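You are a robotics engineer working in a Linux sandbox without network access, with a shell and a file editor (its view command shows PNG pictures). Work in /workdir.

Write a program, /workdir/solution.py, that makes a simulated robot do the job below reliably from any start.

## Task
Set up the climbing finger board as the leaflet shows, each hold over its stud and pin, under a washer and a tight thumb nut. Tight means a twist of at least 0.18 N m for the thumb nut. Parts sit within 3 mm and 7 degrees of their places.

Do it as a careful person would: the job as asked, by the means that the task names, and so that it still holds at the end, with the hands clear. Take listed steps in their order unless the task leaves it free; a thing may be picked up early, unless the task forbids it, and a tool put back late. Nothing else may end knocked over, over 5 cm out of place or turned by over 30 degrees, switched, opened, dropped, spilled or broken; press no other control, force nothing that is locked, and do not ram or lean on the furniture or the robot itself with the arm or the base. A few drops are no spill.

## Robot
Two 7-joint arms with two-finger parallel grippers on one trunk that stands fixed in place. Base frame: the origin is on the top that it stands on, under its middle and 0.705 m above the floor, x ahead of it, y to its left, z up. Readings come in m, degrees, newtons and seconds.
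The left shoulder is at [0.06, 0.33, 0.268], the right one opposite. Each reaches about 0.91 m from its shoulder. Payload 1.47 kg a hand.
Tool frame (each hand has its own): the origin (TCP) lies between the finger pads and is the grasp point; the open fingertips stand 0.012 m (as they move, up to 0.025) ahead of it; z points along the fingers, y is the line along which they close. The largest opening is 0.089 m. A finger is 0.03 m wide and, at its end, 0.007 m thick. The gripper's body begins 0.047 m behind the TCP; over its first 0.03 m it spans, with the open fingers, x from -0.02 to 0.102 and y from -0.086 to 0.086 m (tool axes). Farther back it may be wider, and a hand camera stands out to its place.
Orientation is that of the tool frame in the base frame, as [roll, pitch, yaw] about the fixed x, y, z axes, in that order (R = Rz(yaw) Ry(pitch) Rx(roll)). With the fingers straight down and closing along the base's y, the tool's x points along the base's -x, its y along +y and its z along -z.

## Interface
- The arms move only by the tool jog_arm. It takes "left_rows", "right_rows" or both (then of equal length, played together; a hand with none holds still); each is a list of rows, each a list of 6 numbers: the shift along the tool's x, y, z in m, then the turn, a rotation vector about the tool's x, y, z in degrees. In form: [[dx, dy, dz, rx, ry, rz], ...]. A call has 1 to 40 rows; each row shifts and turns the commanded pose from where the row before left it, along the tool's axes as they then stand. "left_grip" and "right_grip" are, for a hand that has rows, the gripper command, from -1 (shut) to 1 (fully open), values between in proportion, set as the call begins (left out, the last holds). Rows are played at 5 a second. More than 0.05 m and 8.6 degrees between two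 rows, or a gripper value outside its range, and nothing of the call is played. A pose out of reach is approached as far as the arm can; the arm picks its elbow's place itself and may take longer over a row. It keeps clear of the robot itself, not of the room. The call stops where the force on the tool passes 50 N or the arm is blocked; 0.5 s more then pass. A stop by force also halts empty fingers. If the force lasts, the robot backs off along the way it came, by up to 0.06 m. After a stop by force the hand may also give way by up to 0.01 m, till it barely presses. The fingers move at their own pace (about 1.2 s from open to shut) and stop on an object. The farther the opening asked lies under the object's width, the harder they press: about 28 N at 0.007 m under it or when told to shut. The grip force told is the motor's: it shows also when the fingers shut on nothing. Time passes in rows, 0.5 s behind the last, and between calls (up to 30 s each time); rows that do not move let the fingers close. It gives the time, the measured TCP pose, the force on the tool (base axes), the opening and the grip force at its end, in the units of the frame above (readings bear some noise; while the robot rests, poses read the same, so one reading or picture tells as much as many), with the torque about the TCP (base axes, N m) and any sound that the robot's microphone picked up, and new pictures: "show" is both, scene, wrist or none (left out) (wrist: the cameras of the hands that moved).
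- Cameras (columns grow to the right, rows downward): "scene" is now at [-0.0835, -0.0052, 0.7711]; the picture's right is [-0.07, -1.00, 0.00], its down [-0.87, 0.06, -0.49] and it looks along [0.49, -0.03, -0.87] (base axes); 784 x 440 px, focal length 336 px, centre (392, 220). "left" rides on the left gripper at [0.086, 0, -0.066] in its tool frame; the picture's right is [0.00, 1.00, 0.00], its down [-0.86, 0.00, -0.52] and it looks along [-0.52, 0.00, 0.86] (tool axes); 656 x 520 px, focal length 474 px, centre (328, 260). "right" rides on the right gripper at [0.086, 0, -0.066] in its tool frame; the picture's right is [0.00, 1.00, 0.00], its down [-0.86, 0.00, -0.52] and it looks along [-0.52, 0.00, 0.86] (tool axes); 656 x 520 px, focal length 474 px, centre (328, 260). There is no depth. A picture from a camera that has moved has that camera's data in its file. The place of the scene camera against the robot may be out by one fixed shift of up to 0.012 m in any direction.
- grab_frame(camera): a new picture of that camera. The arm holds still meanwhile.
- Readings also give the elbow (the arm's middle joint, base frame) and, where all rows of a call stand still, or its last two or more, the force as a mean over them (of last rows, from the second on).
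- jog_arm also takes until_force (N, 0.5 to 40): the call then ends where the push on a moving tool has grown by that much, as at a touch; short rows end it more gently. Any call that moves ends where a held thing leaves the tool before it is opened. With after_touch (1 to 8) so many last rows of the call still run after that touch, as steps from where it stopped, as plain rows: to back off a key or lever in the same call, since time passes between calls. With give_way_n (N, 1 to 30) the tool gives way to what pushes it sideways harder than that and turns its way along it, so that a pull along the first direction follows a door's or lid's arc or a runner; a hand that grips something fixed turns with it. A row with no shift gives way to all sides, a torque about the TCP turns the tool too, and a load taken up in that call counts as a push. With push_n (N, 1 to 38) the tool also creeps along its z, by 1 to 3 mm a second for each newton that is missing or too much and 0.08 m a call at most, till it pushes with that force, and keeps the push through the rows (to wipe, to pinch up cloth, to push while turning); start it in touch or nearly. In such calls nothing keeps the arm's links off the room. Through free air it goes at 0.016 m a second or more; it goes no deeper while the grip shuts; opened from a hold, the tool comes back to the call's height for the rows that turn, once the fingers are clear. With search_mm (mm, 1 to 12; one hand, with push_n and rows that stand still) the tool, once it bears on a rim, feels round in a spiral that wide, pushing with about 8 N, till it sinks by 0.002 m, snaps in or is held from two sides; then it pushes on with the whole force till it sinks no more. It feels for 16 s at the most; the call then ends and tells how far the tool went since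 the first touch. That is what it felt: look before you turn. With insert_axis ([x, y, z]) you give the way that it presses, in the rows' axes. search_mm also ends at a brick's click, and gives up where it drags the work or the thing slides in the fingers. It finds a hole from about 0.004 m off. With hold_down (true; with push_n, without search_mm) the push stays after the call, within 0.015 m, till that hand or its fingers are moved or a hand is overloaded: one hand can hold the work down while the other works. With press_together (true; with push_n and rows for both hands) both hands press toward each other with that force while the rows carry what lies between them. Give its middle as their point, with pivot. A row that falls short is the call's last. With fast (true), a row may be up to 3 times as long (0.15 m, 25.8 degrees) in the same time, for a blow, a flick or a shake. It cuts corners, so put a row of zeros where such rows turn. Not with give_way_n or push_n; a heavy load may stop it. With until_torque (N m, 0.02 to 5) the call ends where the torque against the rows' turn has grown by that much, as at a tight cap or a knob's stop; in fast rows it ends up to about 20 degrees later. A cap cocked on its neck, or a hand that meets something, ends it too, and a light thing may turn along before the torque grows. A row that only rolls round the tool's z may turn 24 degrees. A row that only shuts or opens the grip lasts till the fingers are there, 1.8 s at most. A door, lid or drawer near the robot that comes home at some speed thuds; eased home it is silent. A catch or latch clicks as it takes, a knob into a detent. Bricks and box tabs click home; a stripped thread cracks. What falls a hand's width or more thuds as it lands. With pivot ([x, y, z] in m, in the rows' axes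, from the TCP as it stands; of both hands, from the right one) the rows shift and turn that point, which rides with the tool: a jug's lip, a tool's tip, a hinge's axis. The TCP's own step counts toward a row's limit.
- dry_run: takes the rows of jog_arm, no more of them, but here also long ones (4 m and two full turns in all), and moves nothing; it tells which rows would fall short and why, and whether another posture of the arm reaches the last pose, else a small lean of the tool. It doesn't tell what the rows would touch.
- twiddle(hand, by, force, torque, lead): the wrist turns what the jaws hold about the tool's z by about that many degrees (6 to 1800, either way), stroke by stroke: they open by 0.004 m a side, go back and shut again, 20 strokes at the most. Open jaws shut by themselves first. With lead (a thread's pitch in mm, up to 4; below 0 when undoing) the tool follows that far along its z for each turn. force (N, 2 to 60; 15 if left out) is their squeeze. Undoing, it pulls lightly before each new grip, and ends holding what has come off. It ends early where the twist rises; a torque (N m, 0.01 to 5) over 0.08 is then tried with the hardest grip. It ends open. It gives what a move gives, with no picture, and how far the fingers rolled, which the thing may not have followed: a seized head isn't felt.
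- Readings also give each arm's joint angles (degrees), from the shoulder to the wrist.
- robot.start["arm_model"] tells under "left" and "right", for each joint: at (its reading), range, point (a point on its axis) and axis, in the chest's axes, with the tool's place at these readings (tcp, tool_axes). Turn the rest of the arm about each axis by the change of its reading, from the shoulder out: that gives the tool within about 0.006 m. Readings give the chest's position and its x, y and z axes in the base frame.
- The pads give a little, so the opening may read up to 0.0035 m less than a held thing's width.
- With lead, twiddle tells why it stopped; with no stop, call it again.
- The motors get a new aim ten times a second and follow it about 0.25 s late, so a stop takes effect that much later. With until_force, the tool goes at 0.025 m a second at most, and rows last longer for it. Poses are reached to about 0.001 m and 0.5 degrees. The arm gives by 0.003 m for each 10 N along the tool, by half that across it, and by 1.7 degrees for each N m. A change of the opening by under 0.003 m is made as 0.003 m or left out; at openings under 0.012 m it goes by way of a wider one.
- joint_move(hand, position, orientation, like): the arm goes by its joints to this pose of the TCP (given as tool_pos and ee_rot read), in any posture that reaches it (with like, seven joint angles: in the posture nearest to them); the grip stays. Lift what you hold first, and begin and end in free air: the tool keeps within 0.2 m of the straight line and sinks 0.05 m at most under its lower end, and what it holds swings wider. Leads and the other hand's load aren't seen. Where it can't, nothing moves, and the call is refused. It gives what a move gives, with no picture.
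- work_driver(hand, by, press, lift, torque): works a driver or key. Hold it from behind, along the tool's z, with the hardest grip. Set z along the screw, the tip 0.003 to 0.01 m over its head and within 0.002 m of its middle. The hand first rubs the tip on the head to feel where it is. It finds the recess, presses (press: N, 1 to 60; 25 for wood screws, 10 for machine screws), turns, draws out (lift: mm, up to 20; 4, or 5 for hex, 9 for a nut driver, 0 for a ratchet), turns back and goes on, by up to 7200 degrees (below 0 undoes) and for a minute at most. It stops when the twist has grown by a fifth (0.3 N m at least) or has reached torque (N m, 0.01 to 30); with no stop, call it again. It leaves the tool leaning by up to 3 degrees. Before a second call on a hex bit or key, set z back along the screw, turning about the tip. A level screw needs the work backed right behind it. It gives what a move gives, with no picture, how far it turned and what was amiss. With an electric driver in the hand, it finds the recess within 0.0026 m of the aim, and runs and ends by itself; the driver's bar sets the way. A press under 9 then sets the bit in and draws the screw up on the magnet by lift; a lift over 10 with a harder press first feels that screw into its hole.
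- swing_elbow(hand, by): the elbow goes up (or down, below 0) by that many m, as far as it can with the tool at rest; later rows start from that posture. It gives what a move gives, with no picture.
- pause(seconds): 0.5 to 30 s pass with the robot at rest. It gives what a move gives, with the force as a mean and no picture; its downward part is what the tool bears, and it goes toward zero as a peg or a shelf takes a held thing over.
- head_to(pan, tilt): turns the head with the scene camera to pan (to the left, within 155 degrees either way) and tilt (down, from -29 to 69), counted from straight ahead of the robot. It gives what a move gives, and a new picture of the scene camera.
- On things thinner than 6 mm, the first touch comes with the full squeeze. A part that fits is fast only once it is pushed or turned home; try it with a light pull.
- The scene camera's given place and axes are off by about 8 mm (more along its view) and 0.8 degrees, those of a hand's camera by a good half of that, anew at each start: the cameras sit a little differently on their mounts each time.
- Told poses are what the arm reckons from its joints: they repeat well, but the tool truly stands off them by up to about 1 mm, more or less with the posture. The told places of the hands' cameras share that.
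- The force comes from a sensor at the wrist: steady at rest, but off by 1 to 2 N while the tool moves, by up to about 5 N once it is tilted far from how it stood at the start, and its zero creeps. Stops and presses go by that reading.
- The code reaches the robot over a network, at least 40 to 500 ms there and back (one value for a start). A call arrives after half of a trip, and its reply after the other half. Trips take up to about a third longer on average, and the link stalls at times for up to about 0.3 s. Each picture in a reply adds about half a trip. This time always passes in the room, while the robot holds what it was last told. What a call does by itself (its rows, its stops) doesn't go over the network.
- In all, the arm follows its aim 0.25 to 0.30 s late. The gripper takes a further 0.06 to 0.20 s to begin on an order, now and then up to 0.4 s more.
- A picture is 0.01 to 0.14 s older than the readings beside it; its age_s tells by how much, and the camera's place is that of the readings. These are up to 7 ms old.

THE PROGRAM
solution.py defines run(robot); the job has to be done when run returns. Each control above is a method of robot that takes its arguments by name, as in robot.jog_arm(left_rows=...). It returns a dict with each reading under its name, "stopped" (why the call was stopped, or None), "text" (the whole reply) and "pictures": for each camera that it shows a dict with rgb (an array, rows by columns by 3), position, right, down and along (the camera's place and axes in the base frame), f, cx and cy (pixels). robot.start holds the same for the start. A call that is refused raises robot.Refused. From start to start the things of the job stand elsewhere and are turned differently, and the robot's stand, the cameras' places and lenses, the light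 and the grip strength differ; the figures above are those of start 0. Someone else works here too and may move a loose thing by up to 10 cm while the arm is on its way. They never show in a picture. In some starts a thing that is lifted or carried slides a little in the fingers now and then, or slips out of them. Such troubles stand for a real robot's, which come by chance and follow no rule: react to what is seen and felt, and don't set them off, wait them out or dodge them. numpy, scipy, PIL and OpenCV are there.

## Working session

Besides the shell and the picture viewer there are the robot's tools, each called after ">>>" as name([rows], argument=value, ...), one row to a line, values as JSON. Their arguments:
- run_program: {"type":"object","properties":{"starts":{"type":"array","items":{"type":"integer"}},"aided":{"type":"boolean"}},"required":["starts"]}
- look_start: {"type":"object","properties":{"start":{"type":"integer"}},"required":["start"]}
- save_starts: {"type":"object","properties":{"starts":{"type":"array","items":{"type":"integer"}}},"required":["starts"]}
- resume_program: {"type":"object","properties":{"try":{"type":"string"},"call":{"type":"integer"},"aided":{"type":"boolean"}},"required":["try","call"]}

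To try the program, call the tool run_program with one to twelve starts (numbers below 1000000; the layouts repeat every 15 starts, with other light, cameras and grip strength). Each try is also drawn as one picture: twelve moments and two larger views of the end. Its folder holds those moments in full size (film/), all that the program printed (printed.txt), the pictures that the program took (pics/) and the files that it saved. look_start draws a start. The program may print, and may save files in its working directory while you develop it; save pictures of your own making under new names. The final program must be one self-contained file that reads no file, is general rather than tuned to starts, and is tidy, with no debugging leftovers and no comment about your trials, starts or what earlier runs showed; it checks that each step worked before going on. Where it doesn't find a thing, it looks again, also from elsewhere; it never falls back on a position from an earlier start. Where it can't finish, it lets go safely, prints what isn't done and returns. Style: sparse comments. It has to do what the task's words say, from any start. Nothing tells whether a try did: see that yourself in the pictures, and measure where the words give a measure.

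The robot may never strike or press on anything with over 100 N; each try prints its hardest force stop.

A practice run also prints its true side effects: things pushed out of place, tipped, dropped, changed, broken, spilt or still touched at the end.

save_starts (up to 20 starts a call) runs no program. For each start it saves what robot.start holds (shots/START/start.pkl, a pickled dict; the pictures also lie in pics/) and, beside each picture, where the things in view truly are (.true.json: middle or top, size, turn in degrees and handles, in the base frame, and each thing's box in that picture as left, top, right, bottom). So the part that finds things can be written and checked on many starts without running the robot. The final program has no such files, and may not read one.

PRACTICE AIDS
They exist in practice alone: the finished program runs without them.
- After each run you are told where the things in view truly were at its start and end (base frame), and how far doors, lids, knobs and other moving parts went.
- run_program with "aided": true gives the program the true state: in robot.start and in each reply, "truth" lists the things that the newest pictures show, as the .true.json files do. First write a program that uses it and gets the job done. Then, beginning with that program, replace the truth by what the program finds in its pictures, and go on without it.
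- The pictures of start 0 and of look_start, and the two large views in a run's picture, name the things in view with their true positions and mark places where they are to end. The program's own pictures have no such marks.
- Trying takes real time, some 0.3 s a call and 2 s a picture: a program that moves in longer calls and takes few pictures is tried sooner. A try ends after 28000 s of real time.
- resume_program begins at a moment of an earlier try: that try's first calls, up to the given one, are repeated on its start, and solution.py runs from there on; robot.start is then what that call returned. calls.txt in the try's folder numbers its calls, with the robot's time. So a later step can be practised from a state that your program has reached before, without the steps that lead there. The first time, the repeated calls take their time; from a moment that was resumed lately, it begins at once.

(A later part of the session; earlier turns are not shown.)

```bash
cd /workdir && cat src/g_arm.py src/h_survey.py
```

```text
# ---------------------------------------------------------------- moving an arm

STILL = [0.0] * 6
MARGIN = 3 * MM
FINE_WRIST = np.arange(-171.0, 172, 0.75)


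def grip_for(opening):
    return float(np.clip(2 * opening / FULL_OPENING - 1, -1, 1))


class Arm:
    def __init__(self, robot, hand, room):
        self.robot, self.hand, self.room = robot, hand, room
        self.kin = Kinematics(hand, robot.start)
        room.feet += [Solid(piece, flat_pose(*self.kin.shoulder[:2], 0)) for piece in ARM_FOOT]
        self.other = None
        self.mount, self.calibrated, self.board = MOUNT, False, None
        self.load, self.grip = None, None    # the part in the fingers and its pose in the tool's frame
        self.chance = np.random.default_rng(0)
        self.read(robot.start)

    def read(self, reply):
        get = lambda name: np.array(reply[f"{self.hand}_{name}"], float)
        self.tcp = pose(Rotation.from_euler("xyz", get("ee_rot"), degrees=True).as_matrix(), get("tool_pos"))
        self.q, self.force, self.torque = get("joint angles"), get("wrist_force"), get("ft_torque")
        self.opening = float(get("grip_width"))
        self.text, self.stopped = reply["text"], reply["stopped"]

    def call(self, control, **arguments):
        try:
            self.read(getattr(self.robot, control)(**arguments))
        except self.robot.Refused as refusal:
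            raise Trouble(f"{control} was refused: {refusal}")

    def look(self):
        return View(self.robot.grab_frame(camera=self.hand)["pictures"][self.hand], self)

    def rows(self, start, end, step):
        spin = rotvec(start[:3, :3].T @ end[:3, :3])
        n = int(max(distance(start, end) / step, np.degrees(np.linalg.norm(spin)) / 8)) + 1
        shift = (end[:3, 3] - start[:3, 3]) / n
        axes = start[:3, :3] @ Rotation.from_rotvec(np.outer(np.arange(n) / n, spin)).as_matrix()
        return [np.r_[R.T @ shift, np.degrees(spin) / n].tolist() for R in axes]

    def jog(self, *poses, step=0.03, opening=None, rest=0, **options):
        """Straight moves through the poses. Returns whether they ran to their end."""
        rows, last = [], self.tcp
        for T in poses:
            rows += self.rows(last, T, step)
            last = T
        rows += [STILL] * rest
        if opening is not None:
            options[f"{self.hand}_grip"] = grip_for(opening)
        for k in range(0, len(rows), 40):
            self.call("jog_arm", **{f"{self.hand}_rows": rows[k:k + 40]}, **options)
            if self.stopped:
                break
        return not self.stopped and distance(self.tcp, last) < 6 * MM and turn_between(self.tcp, last) < 3

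    def must_jog(self, *poses, **options):
        if not self.jog(*poses, **options):
            raise Trouble(f"the {self.hand} arm fell short: {self.stopped}")

    def set_opening(self, opening):
        self.jog(opening=opening, rest=1)

    def fence(self):
        """Keeps the first joint out of the range in which the shoulder's housing would graze the leaflet."""
        kin, angles = self.kin, np.arange(*self.kin.limits[0])
        balls = kin.balls(np.outer(angles, np.eye(7)[0]))[:, kin.link <= 1]
        grazing = angles[(self.room.clearance(balls) - kin.radius[kin.link <= 1]).min(1) < 0.013]
        kin.limits[0] = (grazing[grazing < self.q[0]].max(initial=kin.limits[0, 0]),
                         grazing[grazing > self.q[0]].min(initial=kin.limits[0, 1]))

    def gaps(self, Q, low=False):
        """The least clearance of each posture. The arm stays above all parts, unless it is to work low."""
        kin, room = self.kin, self.room
        B, r, link = kin.balls(Q), kin.radius, kin.link
        far, hand = link >= 3, link == 7
        if low:
            arm = far & ~hand
            near = np.minimum(B[:, arm, 2], room.gap(B[:, arm], room.slabs + room.things(self.load), 0.09))
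            gap = np.minimum((near - r[arm]).min(1), (room.clearance(B[:, ~hand]) - r[~hand]).min(1))
        else:
            arm, lowest = far, (B[:, far, 2] - r[far]).min(1)
            if self.load:
                p, R = kin.frames(Q)
                lowest = np.minimum(lowest, p[:, 7, 2] + (R[:, 7, 2] @ apply(self.grip, self.load.shape.points).T).min(1))
            gap = np.minimum(0.012 + 3 * (lowest - PARTS_HEIGHT), (room.clearance(B) - r).min(1))
        gap = np.minimum(gap, (room.headroom(B[:, arm]) - r[arm]).min(1) + 0.02)
        outer = link >= 4
        gap = np.minimum(gap, B[:, outer, 0].min(1) + 0.2)
        column = to_segment(B[:, outer], kin.shoulder * [1, 1, 0], kin.shoulder) - 0.055
        gap = np.minimum(gap, (column - r[outer]).min(1))
        for near, away in ((link <= 2, link >= 5), (link == 3, hand)):
            apart = np.linalg.norm(B[:, near, None][:, ::2] - B[:, None, away][:, :, ::2], axis=-1)
            gap = np.minimum(gap, (apart - r[near, None][::2] - r[away][::2]).min((1, 2)))
        theirs = cKDTree(self.other.kin.balls(self.other.q[None])[0])
        apart = theirs.query(B[:, link >= 2], distance_upper_bound=0.25)[0]
        return np.minimum(gap, (apart - r[link >= 2] - 0.08).min(1))

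    def strain(self, Q, gap):
        """How much a posture is to be avoided."""
        wrist = np.maximum(25 - np.abs(Q[..., 5]), 0) + np.maximum(-Q[..., 5], 0) + np.maximum(Q[..., 5] - 130, 0)
        return (np.maximum(0.022 - gap, 0) * 150 + np.maximum(0.036 - gap, 0) * 20 + wrist * 0.02
                + np.maximum(25 - self.kin.slack(Q), 0) * 0.05 + np.maximum(np.abs(Q[..., 1]) - 70, 0) * 0.02)

    def trace(self, Q, goals, low=True, steps=4):
        """Where straight moves through the goals lead from each of the postures, and the worst strain on the way."""
        cost = np.zeros(len(Q))
        for goal in goals:
            path = self.kin.follow(Q, goal, steps)
            gap = self.gaps(path.reshape(-1, 7), low).reshape(path.shape[:2])
            reached = np.linalg.norm(self.kin.frames(path[:, -1])[0][:, 7] - goal[:3, 3], axis=1) < MM
            ok = reached & (gap.min(1) >= MARGIN) & (self.kin.slack(path).min(1) > 1)
            strain = self.strain(path, gap).max(1) + np.abs(np.diff(path, axis=1)).max((1, 2)) * 0.01
            cost = np.maximum(cost, np.where(ok, strain, np.inf))
            Q = path[:, -1]
        return Q, cost

    def rated(self, Q, low=False):
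        gap = self.gaps(Q, low)
        return np.where((gap < MARGIN) | (self.kin.slack(Q) < 1), np.inf, self.strain(Q, gap))

    def best_posture(self, T, then=()):
        """The easiest posture at T from which the straight moves `then` stay clear, and its cost."""
        way = lambda Q: np.linalg.norm(Q - self.q, axis=1) * 0.004
        Q = self.kin.postures(T)
        if 0 < len(Q) < 120:
            Q = self.kin.postures(T, FINE_WRIST)
        if not len(Q):
            return None, np.inf
        cost = self.rated(Q)
        keep = np.argsort(cost + way(Q))[:24]
        Q, cost = Q[keep], cost[keep]
        if then and cost[0] < np.inf:
            cost = np.maximum(cost, self.trace(Q, then)[1])
            ends = self.kin.postures(then[-1], FINE_WRIST) if cost.min() > 2.5 else []
            if len(ends):
                ends = ends[np.argsort(self.rated(ends, True))[:12]]
                starts, back = self.trace(ends, [*then[-2::-1], T], steps=8)
                back = np.max([back, self.rated(starts), self.rated(ends, True)], 0)
                Q, cost = np.vstack([Q, starts]), np.r_[cost, back]
        k = (cost + way(Q)).argmin()
        return Q[k], (cost + way(Q))[k]

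    def route(self, goal):
        """Joint-space waypoints to the goal: the straight way if it is free, else one from two growing trees."""
        ends = self.gaps(np.array([self.q, goal]))

        def free(a, b):
            Q = np.linspace(a, b, int(np.abs(b - a).max() / 3) + 2)
            need = np.full(len(Q), 0.02)
            for end, gap in zip((self.q, goal), ends):
                need = np.minimum(need, gap - MM + np.abs(Q - end).max(1) * 0.0004)
            return np.all(self.gaps(Q) >= need)

        def lifted(q, by):
            return self.kin.follow(q[None], shifted(self.kin.tool(q), UP * by), 3)[0, -1]

        ways = ([[goal]] + [[lifted((self.q + goal) / 2, by), goal] for by in (0.03, 0.07)]
                + [[lifted(self.q, by), lifted(goal, by), goal] for by in (0.04, 0.09, 0.15)])
        for way in ways:
            if self.kin.slack(np.array(way)).min() > 0.9 and all(map(free, [self.q] + way, way)):
                return way
        trees = [([self.q], [-1]), ([goal], [-1])]
        low, high = self.kin.limits.T + [[15], [-15]]

        def grow(tree, target, reach):
            k = np.linalg.norm(np.array(tree[0]) - target, axis=1).argmin()
            step = target - tree[0][k]
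            new = tree[0][k] + step * min(1, reach / (np.abs(step).max() + 1e-9))
            if not free(tree[0][k], new):
                return None
            tree[0].append(new)
            tree[1].append(k)
            return new

        def branch(tree):
            k, nodes = len(tree[0]) - 1, []
            while k >= 0:
                nodes.append(tree[0][k])
                k = tree[1][k]
            return nodes

        for n in range(600):
            middle = self.q + (goal - self.q) * self.chance.random()
            middle[1] *= self.chance.random()
            sample = np.clip(middle + self.chance.normal(size=7) * (10 + n / 8), low, high)
            new = grow(trees[n % 2], sample, 50)
            if new is not None and grow(trees[1 - n % 2], new, 400) is not None:
                nodes = branch(trees[0])[::-1] + branch(trees[1])[1:]
                way, k = [], 0
                while k < len(nodes) - 1:
                    k = next(j for j in range(len(nodes) - 1, k, -1) if j == k + 1 or free(nodes[k], nodes[j]))
                    way.append(nodes[k])
                return way
        raise Trouble(f"no free way for the {self.hand} arm")

    def legs(self, a, b):
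        """Splits a joint move so that the tool stays near the straight line in each piece."""
        p = self.kin.frames(np.linspace(a, b, 15))[0][:, 7]
        astray = to_segment(p, p[0], p[-1] + 1e-9).max() > 0.1 or p[:, 2].min() < min(p[0, 2], p[-1, 2]) - 0.03
        if astray or np.abs(b - a).max() > 150:
            return self.legs(a, (a + b) / 2) + self.legs((a + b) / 2, b)
        return [b]

    def joint_leg(self, a, b, splits=2):
        T = self.kin.tool(b)
        angles = Rotation.from_matrix(T[:3, :3]).as_euler("xyz", degrees=True)
        try:
            self.call("joint_move", hand=self.hand, position=T[:3, 3].tolist(), orientation=angles.tolist(),
                      like=b.tolist())
        except Trouble:
            if not splits:
                raise
            self.joint_leg(a, (a + b) / 2, splits - 1)
            return self.joint_leg((a + b) / 2, b, splits - 1)
        if self.stopped or np.abs(self.q - b).max() > 30:
            raise Trouble(f"the {self.hand} arm left its way: {self.stopped}")

    def travel(self, goal):
        last = self.q
        for waypoint in self.route(goal):
            for q in self.legs(last, waypoint):
                self.joint_leg(last, q)
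                last = q

    def go(self, T, then=()):
        """Goes to T above the parts, straight if that leaves the arm well placed for the moves `then`."""
        q, cost = self.best_posture(T, then)
        path = self.kin.follow(self.q[None], T, 16)[0]
        gap = self.gaps(path)
        smooth = np.abs(np.diff(path, axis=0)).max() < 14 and self.kin.slack(path).min() > 20
        if smooth and gap.min() > min(gap[0], gap[-1], 0.02) - MM and gap[-1] >= MARGIN:
            strain = max(self.strain(path[-1], gap[-1]), self.trace(path[-1:], then)[1][0])
            if strain < cost + 0.2 and distance(self.kin.tool(path[-1]), T) < MM:
                return self.must_jog(T, step=0.025 if self.load else 0.045)
        if not np.isfinite(cost):
            raise Trouble(f"no posture of the {self.hand} arm reaches {np.round(T[:3, 3], 3)}")
        self.travel(q)

    def raised(self, T, load=None, grip=None):
        """T lifted until the hand, and a part in it, are above all other parts."""
        hand = self.kin.link == 7
        lowest = (apply(T, self.kin.centre[hand])[:, 2] - self.kin.radius[hand]).min()
        if load:
            lowest = min(lowest, apply(T @ grip, load.shape.points)[:, 2].min())
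        return shifted(T, UP * max(PARTS_HEIGHT + 0.008 - lowest, 0))

    def rise(self):
        T = self.raised(self.tcp, self.load, self.grip)
        if distance(T, self.tcp) > MM:
            self.must_jog(T, step=0.02)

    def viewpoint(self, target, reach, bearing, slant, roll):
        """Tool pose from which the camera, `slant` off the plumb line toward the bearing, looks at the target."""
        sight = swing(UP, turn(2, bearing) @ turn(1, slant) @ UP) @ hand_down(roll)
        camera = pose(sight @ turn(2, 90) @ turn(0, -7), target - reach * sight[:, 2])
        return camera @ inv(self.mount)

    def observe(self, target, reach, stations, rolls=range(0, 360, 30)):
        """A picture of the target from the easiest of the stations (bearing, slant), or None."""
        options = [self.viewpoint(target, reach, *station, roll) for station in stations for roll in rolls]
        options.sort(key=lambda T: turn_between(T, self.tcp) + 300 * distance(T, self.tcp))
        best, least, found = None, np.inf, 0
        for T in options:
            cost = self.best_posture(T)[1]
            found += np.isfinite(cost)
            if cost < least:
                best, least = T, cost
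            if least < 0.5 or found >= 6 and least < 2.5:
                break
        if best is None:
            return None
        self.go(best)
        return self.look()

    def park(self):
        """Out of the other arm's way, high over the side of the bench."""
        side = np.sign(self.kin.shoulder[1])
        place = self.kin.shoulder + (0.36, 0.18 * side, 0.1)
        if np.linalg.norm(self.tcp[:3, 3] - place) > 0.02:
            self.rise()
            yaw = heading(self.tcp[:, 0])
            self.go(min((pose(hand_down(yaw + more), place) for more in (0, 60, -60, 120, -120, 180)),
                        key=lambda T: self.best_posture(T)[1]))


# ---------------------------------------------------------------- getting to know the bench

STOCK = {**{shape: 1 for shape in [*RUNGS.values(), *HOLDS.values()]}, WASHER: 4, NUT: 4, PEG: 3}
PLAN_MIDDLE, PLAN_SCALE = (0.134, 0.0443), 0.314    # the panel "from above" on the leaflet's face
LEAFLET_FACE = pose(turn(0, 59.8), (0, 0, 0.0055))
PEG_SEAT = 4 * MM


def around(slant, first=0, count=8):
    return [(first + 360 * k / count, slant) for k in range(count)]


def paper_share(views, leaflet):
    """How white the worse of the two side margins of a leaflet in that place would be."""
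    shares = []
    for side in (-1, 1):
        margin = apply(leaflet @ LEAFLET_FACE, [(side * x, y, 0) for x in (0.19, 0.2) for y in np.arange(0.01, 0.25, 0.01)])
        seen = [view.sample(view.likeness("white"), view.project(margin))[view.shows(view.project(margin))]
                for view in views]
        shares.append(np.concatenate(seen + [np.zeros(8)]).mean())
    return min(shares)


def read_plan(view, leaflet):
    """The steps as (shape, pose on the board) that the leaflet's last panel shows, or None."""
    face = leaflet @ LEAFLET_FACE @ flat_pose(*PLAN_MIDDLE, 0)
    shifts = np.array([(x, y, 0) for x in range(-6, 7) for y in range(-6, 7)]) * MM

    def sampled(image, points):
        drawn = np.array(points) * MM * PLAN_SCALE
        return view.sample(image, view.project(apply(face, drawn + shifts[:, None]))).mean(1)

    rings = [circle(18, 12, (x, y, 0)) for x, y, _ in STUDS]
    coloured = np.max([view.likeness(colour) for colour in HOLDS], 0)
    pegs = np.array([sampled(view.likeness("purple"), circle(6, 4, (x, y, 0))) for x, y in PEG_HOLES])
    k = (sum(sampled(coloured, ring) for ring in rings) + np.sort(pegs, 0)[-3:].sum(0)).argmax()
    pegs, paper = pegs[:, k], sampled(view.smooth, [(x, y, 0) for x in (-185, 185) for y in (-50, 50)])[k]
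    tints = np.float32([[sampled(view.smooth, ring)[k] / paper for ring in rings]])
    off_hue = np.abs(wrapped(cv2.cvtColor(tints, cv2.COLOR_RGB2HSV)[0, :, :1] - [COLOURS[c][0] for c in HOLDS]))
    colours = [list(HOLDS)[i] for i in off_hue.argmin(1)]
    if len(set(colours)) < 4 or off_hue.min(1).max() > 30 or np.sort(pegs)[-3] < np.sort(pegs)[-4] + 0.2:
        return None
    light = [sampled(view.smooth.mean(2), [(x, y, 0) for x in (-12, 0, 12)])[k] for y in DOWEL_ROWS]
    on_board = lambda x, y, z, yaw=0: flat_pose(x * MM, y * MM, z, yaw)
    washer_level = BOARD_TOP + HOLDS["red"].height
    return ([(shape, on_board(0, DOWEL_ROWS[i], BOARD_TOP)) for shape, i in zip(RUNGS.values(), np.argsort(light))]
            + [(HOLDS[colour], on_board(x, y, BOARD_TOP, yaw)) for colour, (x, y, yaw) in zip(colours, STUDS)]
            + [(WASHER, on_board(x, y, washer_level)) for x, y, _ in STUDS]
            + [(NUT, on_board(x, y, washer_level + WASHER.height)) for x, y, _ in STUDS]
            + [(PEG, on_board(*PEG_HOLES[i], PEG_SEAT)) for i in sorted(np.argsort(pegs)[-3:])])


class Bench:
    """Finds the board, the leaflet and the parts, and keeps track of them."""

    def __init__(self, robot):
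        self.room = Room()
        self.arms = [Arm(robot, hand, self.room) for hand in ("right", "left")]
        self.arms[0].other, self.arms[1].other = self.arms[::-1]
        self.steps = None

    def nearest_arm(self, point):
        return min(self.arms, key=lambda arm: np.linalg.norm(arm.kin.shoulder[:2] - point[:2]))

    def seek_board(self):
        for arm in self.arms:
            side = np.sign(arm.kin.shoulder[1])
            for x, y in ((0.42, 0.03), (0.42, 0.25), (0.62, 0.1), (0.25, 0.1), (0.45, -0.18), (0.62, 0.35)):
                view = arm.observe(np.array([x, y * side, 0]), 0.5, [(0, 0), (90 * side, 15), (180, 15)])
                board = find_board(view) if view else None
                if board is not None:
                    return arm, flat_pose(*board[:2, 3], 0, heading(board[:, 0]))
            arm.park()
        raise Trouble("the finger board was not found")

    def seek_leaflet(self, arm, board):
        """Looks across the board to each of its sides; returns the pictures and the leaflet's pose."""
        for side in (90, 0, 180, -90):
            way, views = heading(board[:, 0]) + side, []
            target = board[:3, 3] + turn(2, way) @ (0.2, 0, 0.1)
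            for slant, aside in ((35, 0), (25, -35), (25, 35)):
                views += filter(None, [arm.observe(target, 0.5, [(way + 180 + aside, slant)])])
                fits = find_panels(LEAFLET, views, 6) if len(views) > 1 else []
                fits = [f for f in fits if apply(inv(f.pose), views[0].eye)[1] < 0 and paper_share(views, f.pose) > 0.5]
                found = max(fits, key=lambda f: f.score * f.seen, default=None)
                if found and found.score > 0.5:
                    return views, found.pose
        raise Trouble("the leaflet was not found")

    def calibrate(self, arm, board):
        """Finds the camera's true mount, and the board as this arm reckons it, from pictures of the peg holes."""
        target, yaw = apply(board, (0, -0.04, BOARD_TOP)), heading(board[:, 0])
        views = []
        for reach, bearing, slant, roll in ((0.26, 0, 0, -90), (0.22, -90, 35, -90), (0.22, 0, 35, 0), (0.24, 90, 20, 90),
                                            (0.22, 180, 35, 180), (0.24, -90, 20, 135), (0.24, 45, 25, -135),
                                            (0.24, 135, 25, -45), (0.3, 0, 0, 45)):
            stations = [(yaw + bearing + more, slant) for more in (0, 20, -20)]
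            views += filter(None, [arm.observe(target, reach, stations, [yaw + roll + more for more in (0, 20, -20)])])
            if len(views) >= 6:
                arm.mount = MOUNT
                starts = [T for T in map(find_board, views[:3]) if T is not None]
                start = flat_pose(*np.mean(starts, 0)[:2, 3], 0, heading(starts[0][:, 0])) if starts else board
                found = fit(BOARD, start, views, (8, 8, 0.7, 0.03, 0.03, 2), reaches=(22, 16, 10, 6, 4, 2.5, 2, 2),
                            calibrate=True)
                if found.holes > 0.8:
                    arm.board, arm.calibrated = found.pose, True
                    return
        raise Trouble(f"the {arm.hand} camera could not be calibrated")

    def read_leaflet(self, arm):
        leaflet = self.room.leaflet
        target = apply(leaflet @ LEAFLET_FACE, (*PLAN_MIDDLE, 0))
        facing = heading(-leaflet[:, 1])
        for reach, aside, slant in ((0.26, 0, 45), (0.22, -25, 40), (0.3, 25, 40), (0.2, 0, 35)):
            view = arm.observe(target, reach, [(facing + aside + more, slant) for more in (0, -15, 15)])
            self.steps = view and read_plan(view, fit(LEAFLET, leaflet, [view], (3, 3, 1, 0.3, 0.3, 0.5)).pose)
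            if self.steps:
                return
        raise Trouble("the leaflet could not be read")

    def survey(self):
        for arm in self.arms:
            arm.must_jog(shifted(arm.tcp, UP * max(0.36 - arm.tcp[2, 3], 0)), opening=FULL_OPENING)
        self.arms[1].park()
        first, board = self.seek_board()
        self.room.add_slab(BOARD, board)
        views, self.room.leaflet = self.seek_leaflet(first, board)
        for arm in (first, first.other):
            arm.other.park()
            self.calibrate(arm, board)
            if arm is first:
                self.room.slabs, self.room.posts = [], []
                self.room.add_slab(BOARD, arm.board)
                self.room.leaflet = fit(LEAFLET, self.room.leaflet, views, (8, 8, 0.3, 0.01, 0.01, 2)).pose
                self.read_leaflet(arm)
                for each in self.arms:
                    each.fence()
            self.survey_side(arm)

    def survey_side(self, arm):
        """Looks over the bench at the end of the board that is nearer to this arm."""
        side = np.sign(apply(inv(arm.board), arm.kin.shoulder - arm.other.kin.shoulder + arm.board[:3, 3])[0])
        yaw, views = heading(arm.board[:, 0]), []
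        for x, y, bearing in ((0.17, -0.1, -90), (0.17, 0.1, -45), (0.36, 0.1, 90), (0.36, -0.13, 180), (0.32, -0.02, 0)):
            target = apply(arm.board, (side * x, y, 0))
            stations = [(yaw + 90 - side * (90 - bearing) + more, 15) for more in (0, 40, -40)]
            view = arm.observe(target, 0.38, stations) or arm.observe(target, 0.38, around(30))
            views += filter(None, [view])
        for found in find_panels(MAT, views)[:1]:
            trays = [fit(TRAY, found.pose @ flat_pose(0, 0, 0, turned), views, (3, 3, 1, 0.1, 0.1, 1), reaches=(3, 2))
                     for turned in (0, 180)]
            tray = max(trays, key=lambda f: f.holes)
            if found.score > 0.4:
                self.room.add_slab(*((TRAY, tray.pose) if tray.holes > 0.4 else (MAT, found.pose)))
        self.refresh(views)

    def refresh(self, views, shapes=STOCK):
        """Updates the parts from new pictures. One that is not where it was stays on the list until it turns up."""
        for shape in shapes:
            parts = [part for part in self.room.parts if part.shape is shape and part is not views[0].arm.load]
            for part in parts:
                showing = [view for view in views if view.sees(part.middle, 25)]
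                if showing and not part.placed:
                    found = refit(shape, part.pose, showing, (3, 3, 2, 4, 4, 6), (8, 5, 3, 2))
                    part.doubted = not found.convincing
                    if found.convincing and len(showing) > 1:
                        part.move(self.room.settled(shape, found.pose))
            sure = [part for part in parts if not part.doubted]
            if len(sure) < STOCK[shape]:
                for found in find_parts(shape, views, [part.pose for part in sure]):
                    new = Part(shape, self.room.settled(shape, found.pose))
                    if not self.room.bears(new):
                        continue
                    doubted = sorted((np.linalg.norm(p.middle - new.middle), k) for k, p in enumerate(self.room.parts)
                                     if p.shape is shape and p.doubted)
                    crowded = sum(p.shape is shape for p in self.room.parts) >= STOCK[shape]
                    if doubted and (crowded or doubted[0][0] < 0.11):
                        self.room.parts[doubted[0][1]].move(new.pose)
                        self.room.parts[doubted[0][1]].doubted = False
                    elif not crowded:
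                        self.room.parts.append(new)

    def look_around(self, point, shapes, reach=0.3):
        """Three pictures of one place, from different sides."""
        arm = self.nearest_arm(point)
        self.take_turn(arm)
        first = heading(arm.kin.shoulder - point)
        views = [arm.observe(point, reach, [(first + bearing + more, slant) for more in (0, 30, -30)])
                 for bearing, slant in ((0, 8), (-70, 25), (70, 25))]
        if sum(view is not None for view in views) > 1:
            self.refresh(list(filter(None, views)), shapes)

    def loose(self, shape):
        return [part for part in self.room.parts if part.shape is shape and not part.placed and not part.doubted]

    def hunt(self, shape):
        """Looks for a part where such parts were last seen, and then all over the bench."""
        board = self.arms[0].board
        lost = [part.middle * (1, 1, 0) for part in self.room.parts if part.shape is shape and part.doubted]
        home = apply(board, (-0.3 if shape in [*HOLDS.values(), *RUNGS.values()] else 0.3, 0, 0))
        places = [apply(board, (x, y, 0)) for x in np.arange(-0.48, 0.5, 0.16) for y in (-0.17, 0.03, 0.2)]
        places = [p for p in places if self.room.clearance(p) > 0.03]
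        places.sort(key=lambda p: min(np.linalg.norm(p - q) for q in lost + [home]))
        for point in lost + places:
            self.look_around(point, STOCK)
            if self.loose(shape):
                return
        raise Lost(f"a {shape.name} is nowhere to be seen")

    def take_turn(self, arm):
        arm.other.park()
        arm.rise()
        if not arm.load and arm.opening < FULL_OPENING - 4 * MM:
            arm.set_opening(FULL_OPENING)
```

```bash
cd /workdir && cat src/i_plan.py src/j_job.py t.py
```

```text
# ---------------------------------------------------------------- choosing a grasp

MOST_SLANT = 69    # of the tool against the plumb line


@dataclass(eq=False)
class Pinch:
    """A line through a part, in its own frame, along which the fingers can close."""
    centre: np.ndarray
    axes: np.ndarray    # of the tool, before it leans
    width: float
    depths: tuple    # how far past the line the fingertips may reach, in mm, best first
    cost: float = 0.0

    def tool(self, lean, aside, depth):
        return pose(self.axes @ turn(1, lean), self.centre) @ pose(p=(-aside * MM, 0, depth * MM - tip_reach(self.width)))


@lru_cache(None)
def pinches(shape):
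    middle = shape.middle
    if shape is WASHER:
        return [Pinch(middle, hand_down(yaw), 22 * MM, (4.5, 3, 1.4)) for yaw in range(0, 360, 30)]
    if shape is NUT:
        return ([Pinch(UP * 10 * MM, hand_down(yaw), 28.4 * MM, (6.5, 4.5, 3)) for yaw in range(15, 360, 30)]
                + [Pinch(middle, turn(0, side), shape.height, (7, 3), 1) for side in (90, -90)])
    if shape is PEG:
        return [Pinch(UP * z * MM, hand_down(yaw), 25 * MM, (10, 7, 4.5), cost)
                for yaw in range(0, 360, 30) for z, cost in ((56, 0), (63, 0.4), (46, 0.4))]
    if shape in RUNGS.values():
        depth = middle[2] / MM
        return [pinch for yaw in (0, 180) for x in (0, -12, 12, -24, 24, -36, 36) for pinch in (
            Pinch(middle + (x * MM, 0, 0), hand_down(yaw), 24 * MM, (depth - 3, depth / 2 - 1), abs(x) * 0.03),
            *(Pinch(middle + (x * MM, side * 9 * MM, 0), turn(0, -90 * side) @ hand_down(yaw), shape.height, (4,),
                    1 + abs(x) * 0.03) for side in (-1, 1)))]
    ring, found = shape.points[np.isclose(shape.points[:, 2], 8 * MM)], []
    for yaw in range(0, 360, 10):
        R = hand_down(yaw)
        a, b = (np.average(ring, 0, np.exp(side * ring @ R[:, 1] / (0.3 * MM))) for side in (1, -1))
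        width, skew = np.ptp(ring @ R[:, 1]), angle_between(a - b, R[:, 1])
        if skew < 9 and width < 76 * MM:
            found.append(Pinch((a + b) / 2 - UP * MM, R, width, (4.8, 3.2), skew * 0.08 + (width / MM - 50) * 0.03))
    return found


def approach(T):
    """The way by which the fingers leave a part without rubbing it."""
    return unit(UP - T[:3, 1] * T[2, 1])


@dataclass(eq=False)
class Plan:
    arm: Arm
    part: Part
    tool: np.ndarray    # in the part's frame
    width: float
    opening: float    # for the way down to the part
    goal: np.ndarray    # of the part
    release: float    # opening at the goal
    cost: float


def fingertips(T, width):
    return apply(T, block((-15, 15), (-width / 2 / MM - 6, width / 2 / MM + 6), (tip_reach(width) / MM,)))


def rounded(T, step):
    return np.round(np.r_[T[:3, :3].ravel() * 20, T[:3, 3] / step] + 0.13).astype(int).tobytes()


class Planner:
    """Looks for the easiest way for one arm to take a part from where it lies to one of several goals."""

    def __init__(self, room, arm, part):
        self.room, self.arm, self.part = room, arm, part
        self.tightness, self.strains, self.in_range = {}, {}, {}

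    def room_for(self, T, width, plays):
        """The cost of the tightness around the hand at T, and the opening to come or go with."""
        key = rounded(T, 0.3 * MM), width, plays
        if key in self.tightness:
            return self.tightness[key]
        tips, best = fingertips(T, width), (np.inf, None)
        clear = min(tips[:, 2].min(), self.room.gap(tips, self.room.slabs, 0.01).min()) > 0.4 * MM
        for k, play in enumerate(plays if clear else ()):
            opening = min(width + play * MM, FULL_OPENING)
            surface, things = self.room.hand_gaps(T, (width, opening), self.part)
            for by in (0.012, 0.025, 0.045) if min(surface, things) > 0.4 * MM else ():
                things = min(things, self.room.hand_gaps(shifted(T, approach(T) * by), (opening,), self.part)[1])
            cost = 0.3 * k + 0.4 * max(2 - surface / MM, 0) + 0.15 * max(4 - things / MM, 0)
            if surface > 0.4 * MM and things > 0.8 * MM and cost < best[0]:
                best = cost, opening
            if best[0] < 0.3 * (k + 1):
                break
        self.tightness[key] = best
        return best

    def strain(self, T, grip=None):
        """The cost of the arm's posture for coming straight down to T."""
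        key = rounded(T, 0.03)
        if key not in self.strains:
            above = self.arm.raised(T, None if grip is None else self.part, grip)
            self.strains[key] = self.arm.best_posture(above, [T])[1]
        return self.strains[key]

    def reachable(self, T):
        key = rounded(T, 0.015)
        if key not in self.in_range:
            self.in_range[key] = (angle_between(T[:3, 2], -UP) < MOST_SLANT
                                  and len(self.arm.kin.postures(shifted(T, UP * 0.04))) > 0)
        return self.in_range[key]

    def arrival(self, tool, width, goals):
        """The best of the goals, each given as (cost, pose), with its whole cost and the opening to leave with."""
        options = []
        for cost, goal in goals:
            T = goal @ tool
            if len(options) < 5 and self.reachable(T):
                tight, opening = self.room_for(T, width, (10, 6))
                if tight < np.inf and self.strain(T, inv(tool)) < np.inf:
                    options.append((cost + tight + self.strain(T, inv(tool)), goal, opening))
                    if options[-1][0] < cost + 0.8:
                        break
        return min(options, key=lambda option: option[0], default=(np.inf, None, None))

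    def search(self, goals_for, most_lean=180, limit=np.inf):
        """goals_for(tool, width, start) lists the goals for a grasp of the part that lies at start."""
        shape, T = self.part.shape, self.part.pose
        if shape in (WASHER, PEG) and T[2, 2] < 0.99:
            T = T @ pose(turn(2, heading(T[2, :3])))
        candidates = []
        for start in [T, T @ shape.half_turn(0)][:1 + shape.reversible]:
            for pinch in pinches(shape):
                for lean in [*range(-180, 180, 10), 67]:
                    R = start[:3, :3] @ pinch.axes @ turn(1, lean)
                    slant, off_axis = angle_between(R[:, 2], -UP), angle_between(R[:, 2], -start[:3, 2])
                    if slant < MOST_SLANT and off_axis < most_lean + 1 and abs(R[2, 1]) < 0.5:
                        cost = pinch.cost + 0.02 * (off_axis + slant) + 3 * abs(R[2, 1])
                        candidates.append((cost + 0.001 * turn_between(R, self.arm.tcp), start, pinch, lean))
        best, found = None, 0
        for cost, start, pinch, lean in sorted(candidates, key=lambda c: c[0]):
            if cost + 0.6 + 0.15 * found > limit:
                break
            if not self.reachable(start @ pinch.tool(lean, 0, pinch.depths[0])):
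                continue
            shifts = sorted((0.05 * abs(aside) + 0.2 * (pinch.depths[0] - depth), aside, depth)
                            for aside in ((0, -5, 5, -10, 10) if most_lean else (0,)) for depth in pinch.depths)
            tried = 0
            for extra, aside, depth in shifts:
                tool = pinch.tool(lean, aside, depth)
                if cost + extra + 0.6 > limit or tried > 2:
                    break
                tight, opening = self.room_for(start @ tool, pinch.width, (14, 9, 5))
                if cost + extra + tight + 0.6 >= limit:
                    continue
                total = cost + extra + tight + self.strain(start @ tool)
                if total + 0.3 >= limit:
                    break
                tried += 1
                more, goal, release = self.arrival(tool, pinch.width, goals_for(tool, pinch.width, start))
                found += more < np.inf
                if total + more < limit:
                    limit, back = total + more, inv(self.part.pose) @ start
                    best = Plan(self.arm, self.part, back @ tool, pinch.width, opening, goal @ inv(back), release, limit)
        return best

    def direct(self, target, limit=np.inf):
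        """A plan that ends with the part at its place on the board; a washer is let go a little above it."""
        shape, target = self.part.shape, self.arm.board @ target

        def goals(tool, width, start):
            if not shape.round:
                return [(0, target @ flat_pose(0, 0, 0, yaw)) for yaw in (0, 180)[:1 + shape.reversible]]
            now, then = heading((start @ tool)[:, 1]), heading((target @ tool)[:, 1])
            drop = max(3.5 * MM - fingertips(tool, width)[:, 2].min(), 2 * MM) if shape is WASHER else 0
            return [(max(drop - 6 * MM, 0) * 300, target @ flat_pose(0, 0, drop, yaw - then))
                    for yaw in sorted(range(0, 360, 30), key=lambda yaw: abs(wrapped(yaw - now))) if drop < 10 * MM]

        return self.search(goals, 0 if shape is NUT else MOST_SLANT, limit)

    def spots(self, count=4):
        """Free places on the board, the mat and the tray, near the middle of the bench."""
        room, size = self.room, np.linalg.norm((self.part.shape.points - self.part.shape.middle)[:, :2], axis=1).max()
        size = self.part.shape.size if self.part.shape is PEG else size
        holes = apply(self.arm.board, np.c_[PEG_HOLES, np.zeros(6)] * MM)[:, :2]
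        places = []
        for slab in room.slabs:
            grid = np.array([(x, y, slab.high) for x in np.arange(-0.16, 0.161, 0.01) for y in np.arange(-0.16, 0.161, 0.01)])
            grid = apply(inv(slab.back), grid)
            places.append(grid[slab.beside(grid) < -size - 0.012])
        places = np.vstack(places)
        free = np.minimum(room.gap(places + UP * 5 * MM, room.things(self.part), 0.09), room.clearance(places) - 0.02)
        free = np.minimum(free, cKDTree(holes).query(places[:, :2])[0] - 0.005) - size
        cost = np.linalg.norm(places - self.arm.board[:3, 3], axis=1) + 12 * np.maximum(0.028 - free, 0)
        cost[free < 0.006] = np.inf
        spots = []
        while len(spots) < count and cost.min() < np.inf:
            spots.append(places[cost.argmin()])
            cost[np.linalg.norm(places - spots[-1], axis=1) < 0.08] = np.inf
        return spots

    def aside(self, tilts, limit=np.inf):
        """A plan that sets the part down on a free spot, at one of the tilts, for a better grasp."""
        shape, spots = self.part.shape, self.spots()

        def goals(tool, width, start):
            axis, found = start[:3, 2], []
            toward = axis if axis[2] > -0.9 else -(start @ tool)[:3, 2] + 0.05 * (start @ tool)[:3, 0]
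            for cost, tilt in tilts:
                R = swing(axis, turn(2, heading(toward)) @ turn(1, tilt) @ UP) @ start[:3, :3]
                lift = 0.5 * MM - ((shape.points - shape.middle) @ R[2]).min()
                if angle_between(R @ tool[:3, 2], -UP) < MOST_SLANT:
                    found += [(cost + 0.2 * k, pose(turn(2, yaw) @ R, spot + UP * lift) @ pose(p=-shape.middle))
                              for k, spot in enumerate(spots) for yaw in (0, 45, -45, 90, -90, 135, -135, 180)]
            return found

        return self.search(goals, limit=limit)
# ---------------------------------------------------------------- doing the job

PITCH = 1.25
TIGHT = 0.25


def entry_level(shape):
    """The height at which a part first meets what it goes on or into."""
    return BOARD_TOP if shape is PEG else DOWEL_TOP if shape in RUNGS.values() else STUD_TOP


def lined_up(shape, T, goal):
    """The goal; for a round part that is at T, with the spin that it has."""
    return pose(swing(T[:3, 2], goal[:3, 2]) @ T[:3, :3], goal[:3, 3]) if shape.round else goal


class Job(Bench):
    def choose(self, shape, target):
        """A plan for one of the loose parts, and whether it leads straight to the target."""
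        if not self.loose(shape):
            self.hunt(shape)
        reach = lambda part: np.linalg.norm(self.nearest_arm(part.middle).kin.shoulder[:2] - part.middle[:2])
        parts = sorted(self.loose(shape), key=lambda part: reach(part) - 0.3 * abs(part.pose[2, 2]))
        nearest = self.nearest_arm(parts[0].middle)
        for arm in (nearest, nearest.other):
            arm.other.park()
            planners, best = [Planner(self.room, arm, part) for part in parts], None
            for planner in planners:
                if not best or best.cost > 4:
                    best = planner.direct(target, best.cost if best else np.inf) or best
            if best:
                return best, True
            for tilts in ([(0, 0), (1, 15), (2, 25)], [(0, 90)] * shape.round):
                for planner in planners:
                    plan = planner.aside(tilts)
                    if plan:
                        return plan, False
        raise Lost(f"no grasp reaches the {shape.name}")

    def track(self, part, views):
        """Refines the part's pose from close by."""
        found = refit(part.shape, part.pose, views, (3, 3, 1.5, 3, 3, 8), (12, 8, 5, 3, 2))
        moved = np.linalg.norm(apply(found.pose, part.shape.middle) - part.middle)
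        note('track', part.shape.name, show(found.pose), 'sc %.2f h %.2f seen %.2f moved %.1f turn %.1f' % (found.score, found.holes, found.seen, moved * 1e3, turn_between(found.pose, part.pose)))  #D
        if not found.convincing or moved > 5 * MM:
            part.doubted = True
            raise Trouble(f"the {part.shape.name} is not where it was")
        part.move(found.pose)

    def pick(self, plan):
        arm, part = plan.arm, plan.part
        self.take_turn(arm)
        T = part.pose @ plan.tool
        arm.go(arm.raised(T), [T])
        views = [arm.look()]
        self.track(part, views)
        T = part.pose @ plan.tool
        top = apply(part.pose, part.shape.points)[:, 2].max()
        near = shifted(T, approach(T) * (top + 6 * MM - fingertips(T, plan.width)[:, 2].min()))
        arm.must_jog(near, step=0.005, opening=plan.opening, until_force=6)
        self.track(part, views + [arm.look()])
        T = part.pose @ plan.tool
        way = approach(T) * distance(T, near)
        arm.must_jog(shifted(T, way), T, step=0.003, until_force=6)
        note('at grasp', show(inv(T) @ arm.tcp), 'F', arm.force)  #D
        arm.set_opening(plan.width - 10 * MM)
        note('closed %.1f of %.1f' % (arm.opening * 1e3, plan.width * 1e3), 'F', arm.force, show(inv(T) @ arm.tcp))  #D
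        if not -5 * MM < arm.opening - plan.width < 3 * MM:
            part.doubted = True
            raise Trouble(f"the fingers missed the {part.shape.name}")
        arm.load, arm.grip, arm.span = part, inv(plan.tool), arm.opening
        arm.must_jog(shifted(arm.tcp, way), step=0.005)
        arm.rise()

    def sight_load(self, arm):
        """Sees how the part sits in the fingers."""
        shape, view, T = arm.load.shape, arm.look(), arm.tcp @ arm.grip
        found = fit(shape, T, [view], (1.5, 0.3, 0.7, 1, 3, 1 if shape.round else 4), arm.tcp[:3, :3], (10, 6, 4, 2.5, 2))
        note('in hand', show(pose(p=shape.middle * -1) @ inv(T) @ found.pose @ pose(p=shape.middle)), 'sc %.2f h %.2f seen %.2f' % (found.score, found.holes, found.seen))  #D
        if found.convincing:
            arm.grip = inv(arm.tcp) @ found.pose
        return view

    def tool_for(self, arm, goal, above=0.0):
        return shifted(lined_up(arm.load.shape, arm.tcp @ arm.grip, goal), UP * above) @ inv(arm.grip)

    def bring(self, plan, above):
        arm = plan.arm
        T = plan.goal @ plan.tool
        arm.go(arm.raised(T, arm.load, arm.grip), [T])
        arm.must_jog(shifted(T, UP * above), step=0.005, until_force=8)
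        self.sight_load(arm)
        arm.must_jog(self.tool_for(arm, plan.goal, above))

    def left_to_go(self, arm, goal):
        return (arm.tcp @ arm.grip)[2, 3] - goal[2, 3]

    def let_go(self, arm, opening):
        part, T = arm.load, arm.tcp @ arm.grip
        arm.load = None
        part.move(T)
        arm.set_opening(opening)
        arm.must_jog(shifted(arm.tcp, approach(arm.tcp) * 0.03), step=0.006)

    def set_aside(self, plan):
        self.bring(plan, 0.012)
        plan.arm.jog(self.tool_for(plan.arm, plan.goal, -1.5 * MM), step=0.0012, until_force=3)
        self.let_go(plan.arm, plan.release)
        plan.part.doubted = True
        self.look_around(plan.part.middle, [plan.part.shape], 0.22)

    def mount(self, plan, target):
        arm, shape, goal = plan.arm, plan.part.shape, plan.goal
        entry = arm.board[2, 3] + entry_level(shape) - goal[2, 3]
        self.bring(plan, entry + 4 * MM)
        for attempt in range(3):
            arm.jog(self.tool_for(arm, goal, 0 if shape is WASHER else -2 * MM), step=0.002, until_force=8)
            left = self.left_to_go(arm, goal)
            note('left %.1f of %.1f' % (left * 1e3, entry * 1e3), 'F', arm.force, 'T', arm.torque, 'off', show(inv(goal) @ arm.tcp @ arm.grip))  #D
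            if left < 1.5 * MM or shape is NUT:
                break
            arm.jog(shifted(arm.tcp, UP * 3 * MM))
            self.sight_load(arm)
            arm.jog(self.tool_for(arm, goal, left + 3 * MM))
        else:
            raise Trouble(f"the {shape.name} does not go home")
        if shape is NUT:
            self.screw(arm, goal)
        self.let_go(arm, plan.release)
        views = [arm.look()]
        arm.rise()
        views.append(arm.look())
        found = fit(shape, lined_up(shape, plan.part.pose, arm.board @ target if shape.round else goal), views, (2, 2, 2, 3, 3, 5))
        note('placed', show(inv(arm.board @ target) @ found.pose), 'sc %.2f h %.2f' % (found.score, found.holes))  #D
        plan.part.move(arm.board @ target)
        plan.part.placed = True

    def screw(self, arm, goal):
        for _ in range(6):
            arm.call("twiddle", hand=arm.hand, by=1800, lead=PITCH, torque=TIGHT)
            note('left %.1f' % (self.left_to_go(arm, goal) * 1e3), arm.text)  #D
            if arm.stopped or self.left_to_go(arm, goal) < 0:
                break

    def do_step(self, shape, target):
        for _ in range(4):
            plan, direct = self.choose(shape, target)
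            note('PLAN', shape.name, direct, plan.arm.hand, 'cost %.1f' % plan.cost, show(plan.part.pose @ plan.tool), '->', show(plan.goal @ plan.tool), 'open %.0f' % (plan.opening * 1e3))  #D
            self.pick(plan)
            if direct:
                return self.mount(plan, target)
            self.set_aside(plan)
from dv import *
import time,sys
RUNS={i:'013_start%d'%i for i in (0,5,8,9,10,11,12,13,14)};RUNS.update({i:'012_start%d'%i for i in (1,2,3,4,6,7)})
if __name__=='__main__':
  for s in map(int,sys.argv[1:]):
    job=bench(RUNS[s]);t0=time.time();out=[]
    for p in job.room.parts:
        T=p.pose
        if p.shape.reversible and T[2,2]<0: T=T@p.shape.half_turn(0)
        if angle_between(T[:3,2],UP)<(20 if p.shape is WASHER else 9 if p.shape.reversible else 4):
            T=pose(swing(T[:3,2],UP)@T[:3,:3],apply(T,p.shape.middle))@pose(p=-p.shape.middle)
        pts=apply(T,p.shape.points);g=min(pts[:,2].min(),job.room.gap(pts,job.room.slabs,.02).min())
        if abs(g)<.003: T=shifted(T,-UP*g)
        p.move(T)
    for shape,target in job.steps:
        t=time.time();best=None
        parts=[p for p in job.room.parts if p.shape is shape and not p.placed]
        if not parts: continue
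        part=parts[0];arm=job.nearest_arm(part.middle)
        park=lambda a:a.best_posture(pose(hand_down(0),a.kin.shoulder+(0.36,0.18*np.sign(a.kin.shoulder[1]),0.1)))[0]
        arm.other.q=park(arm.other) if park(arm.other) is not None else arm.other.q
        pl=Planner(job.room,arm,part);plan=pl.direct(target);kind=''
        if plan is None: plan=pl.aside([(0,0),(1,15),(2,25)]);kind='ASIDE '
        if plan is None: plan=pl.aside([(0,90)]);kind="RIM "
        if plan is None: out.append(f'!!NONE {shape.name} {part.middle.round(3)} t{angle_between(part.pose[:3,2],UP):.0f} {time.time()-t:.0f}s')
        else:
            T=part.pose@plan.tool;G=plan.goal@plan.tool
            out.append(f'{kind}{shape.name.split()[-1][0] if shape.round else shape.name[:3]} {plan.cost:.1f}'+(f' s{angle_between(T[:3,2],-UP):.0f}/{angle_between(G[:3,2],-UP):.0f}' if min(-T[2,2],-G[2,2])<.99 else '')+(f' {time.time()-t:.0f}s' if time.time()-t>2 else ''))
            arm.q=arm.best_posture(arm.raised(G))[0];arm.tcp=arm.kin.tool(arm.q)
        part.move(arm.board@target);part.placed=True
    print(s,' | '.join(out),round(time.time()-t0),flush=True)
```

```bash
cd /workdir && ls runs/014_start1 | head -30; tail -30 runs/014_start1/log.txt | cut -c1-260; tail -5 runs/014_start1/calls.txt | cut -c1-200; cat runs/014_start1/printed.txt | head
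```

```text
calls.txt
film
film.png
log.txt
p000.pkl
p001.pkl
p002.pkl
p003.pkl
p004.pkl
p005.pkl
p006.pkl
p007.pkl
p008.pkl
p009.pkl
p010.pkl
p011.pkl
p012.pkl
p013.pkl
p014.pkl
p015.pkl
p016.pkl
p017.pkl
p018.pkl
p019.pkl
p020.pkl
p021.pkl
p022.pkl
p023.pkl
p024.pkl
p025.pkl
[196 p54 t341 c61] left 0.0 of 39.9 F [-1.4 -1.4  2.7] T [0.01 0.13 0.01] off p[0.2 -0.0 0.0] r[-0.0 0.2 0.2]
[201 p56 t345 c61] placed p[-0.1 0.2 -0.5] r[-0.2 0.2 0.5] sc 0.76 h 0.64
[201 p56 t345 c61] STEP 6
[202 p56 t349 c62] PLAN washer True left cost 1.9 p[684.9 148.8 39.6] r[-180.0 0.0 -13.8] -> p[302.8 49.5 77.1] r[180.0 -0.0 0.0] open 36
[204 p57 t353 c63] track washer p[684.8 148.6 17.2] r[0.0 0.0 -11.5] sc 0.76 h 0.84 seen 1.00 moved 0.2 turn 2.3
[206 p58 t357 c63] track washer p[684.5 148.8 16.2] r[0.0 -0.0 -11.1] sc 0.70 h 0.68 seen 1.00 moved 1.1 turn 0.4
[207 p58 t359 c63] at grasp p[0.0 0.5 -0.2] r[0.1 -0.1 -0.2] F [-0.4 -0.1  0.2]
[208 p58 t361 c63] closed 21.5 of 22.0 F [-0.1 -0.4  0.3] p[0.0 0.5 -0.4] r[0.1 -0.0 -0.2]
[214 p59 t368 c63] in hand p[0.3 0.3 -0.2] r[-0.1 -0.2 0.0] sc 0.69 h 0.51 seen 0.74
[216 p59 t372 c63] left -0.5 of 12.0 F [-0.4 -0.2 -0.1] T [ 0.03 -0.05  0.01] off p[0.7 -0.1 -0.5] r[-0.2 0.1 0.1]
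[221 p61 t376 c63] placed p[-0.2 0.6 -0.5] r[-1.5 0.8 -44.6] sc 0.74 h 0.68
[221 p61 t376 c63] STEP 7
[221 p61 t376 c64] PLAN washer True left cost 2.2 p[725.8 189.9 39.7] r[-180.0 0.0 -10.3] -> p[457.7 211.4 77.1] r[180.0 -0.0 0.0] open 36
[225 p62 t382 c65] track washer p[725.9 189.8 17.1] r[-0.0 0.0 -11.6] sc 0.71 h 0.83 seen 1.00 moved 0.2 turn 1.3
[227 p63 t386 c65] track washer p[724.8 189.9 15.3] r[0.0 0.0 -12.5] sc 0.66 h 0.62 seen 1.00 moved 2.1 turn 0.9
[228 p63 t388 c65] at grasp p[0.3 0.0 -0.0] r[-0.2 -0.1 -0.1] F [-0.6 -0.2  0.2]
[229 p63 t390 c65] closed 21.5 of 22.0 F [-0.4 -0.4  0.5] p[0.4 0.2 -0.1] r[-0.2 -0.1 -0.1]
[235 p64 t397 c65] in hand p[-0.3 0.1 0.3] r[0.1 -0.0 0.0] sc 0.71 h 0.55 seen 0.74
[237 p64 t401 c65] left 0.4 of 12.1 F [-0.1  0.   0. ] T [ 0.   -0.01  0.01] off p[0.1 -0.0 0.4] r[-0.1 -0.4 0.2]
[242 p66 t404 c65] placed p[-0.1 -0.0 -0.3] r[-1.3 0.3 -43.9] sc 0.74 h 0.66
[242 p66 t404 c65] STEP 8
[242 p66 t404 c66] PLAN washer True left cost 3.1 p[763.7 233.0 40.6] r[180.0 -10.0 -35.4] -> p[375.9 -24.9 79.5] r[180.0 -10.1 -30.0] open 36
[248 p67 t414 c67] track washer p[766.4 230.8 16.3] r[0.0 0.0 -6.4] sc 0.81 h 0.93 seen 1.00 moved 0.8 turn 1.0
[250 p68 t417 c67] track washer p[766.6 230.7 16.5] r[-0.0 -0.0 -5.9] sc 0.80 h 0.86 seen 1.00 moved 0.3 turn 0.5
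[251 p68 t419 c67] at grasp p[0.4 -0.1 -0.3] r[-0.0 -0.0 0.1] F [-0.1  0.   0.2]
[252 p68 t420 c67] closed 21.5 of 22.0 F [ 0.  -0.3  0.4] p[0.3 0.1 -0.2] r[-0.1 -0.0 0.1]
[258 p69 t428 c67] in hand p[1.2 0.4 0.0] r[-1.3 -1.6 0.0] sc 0.80 h 0.71 seen 0.74
[260 p69 t432 c67] left -0.0 of 10.9 F [-0.2 -0.4  0.1] T [ 0.07 -0.02  0.01] off p[0.1 0.2 -0.0] r[-0.2 0.2 0.0]
[265 p71 t436 c67] placed p[0.5 0.1 0.1] r[-0.9 -0.4 -44.6] sc 0.77 h 0.67
[265 p71 t436 c67] STEP 9
258 434.6 s jog_arm
259 434.7 s grab_frame
260 435.6 s jog_arm
261 435.7 s grab_frame
262 443.6 s jog_arm
TROUBLE no grasp reaches the washer
```

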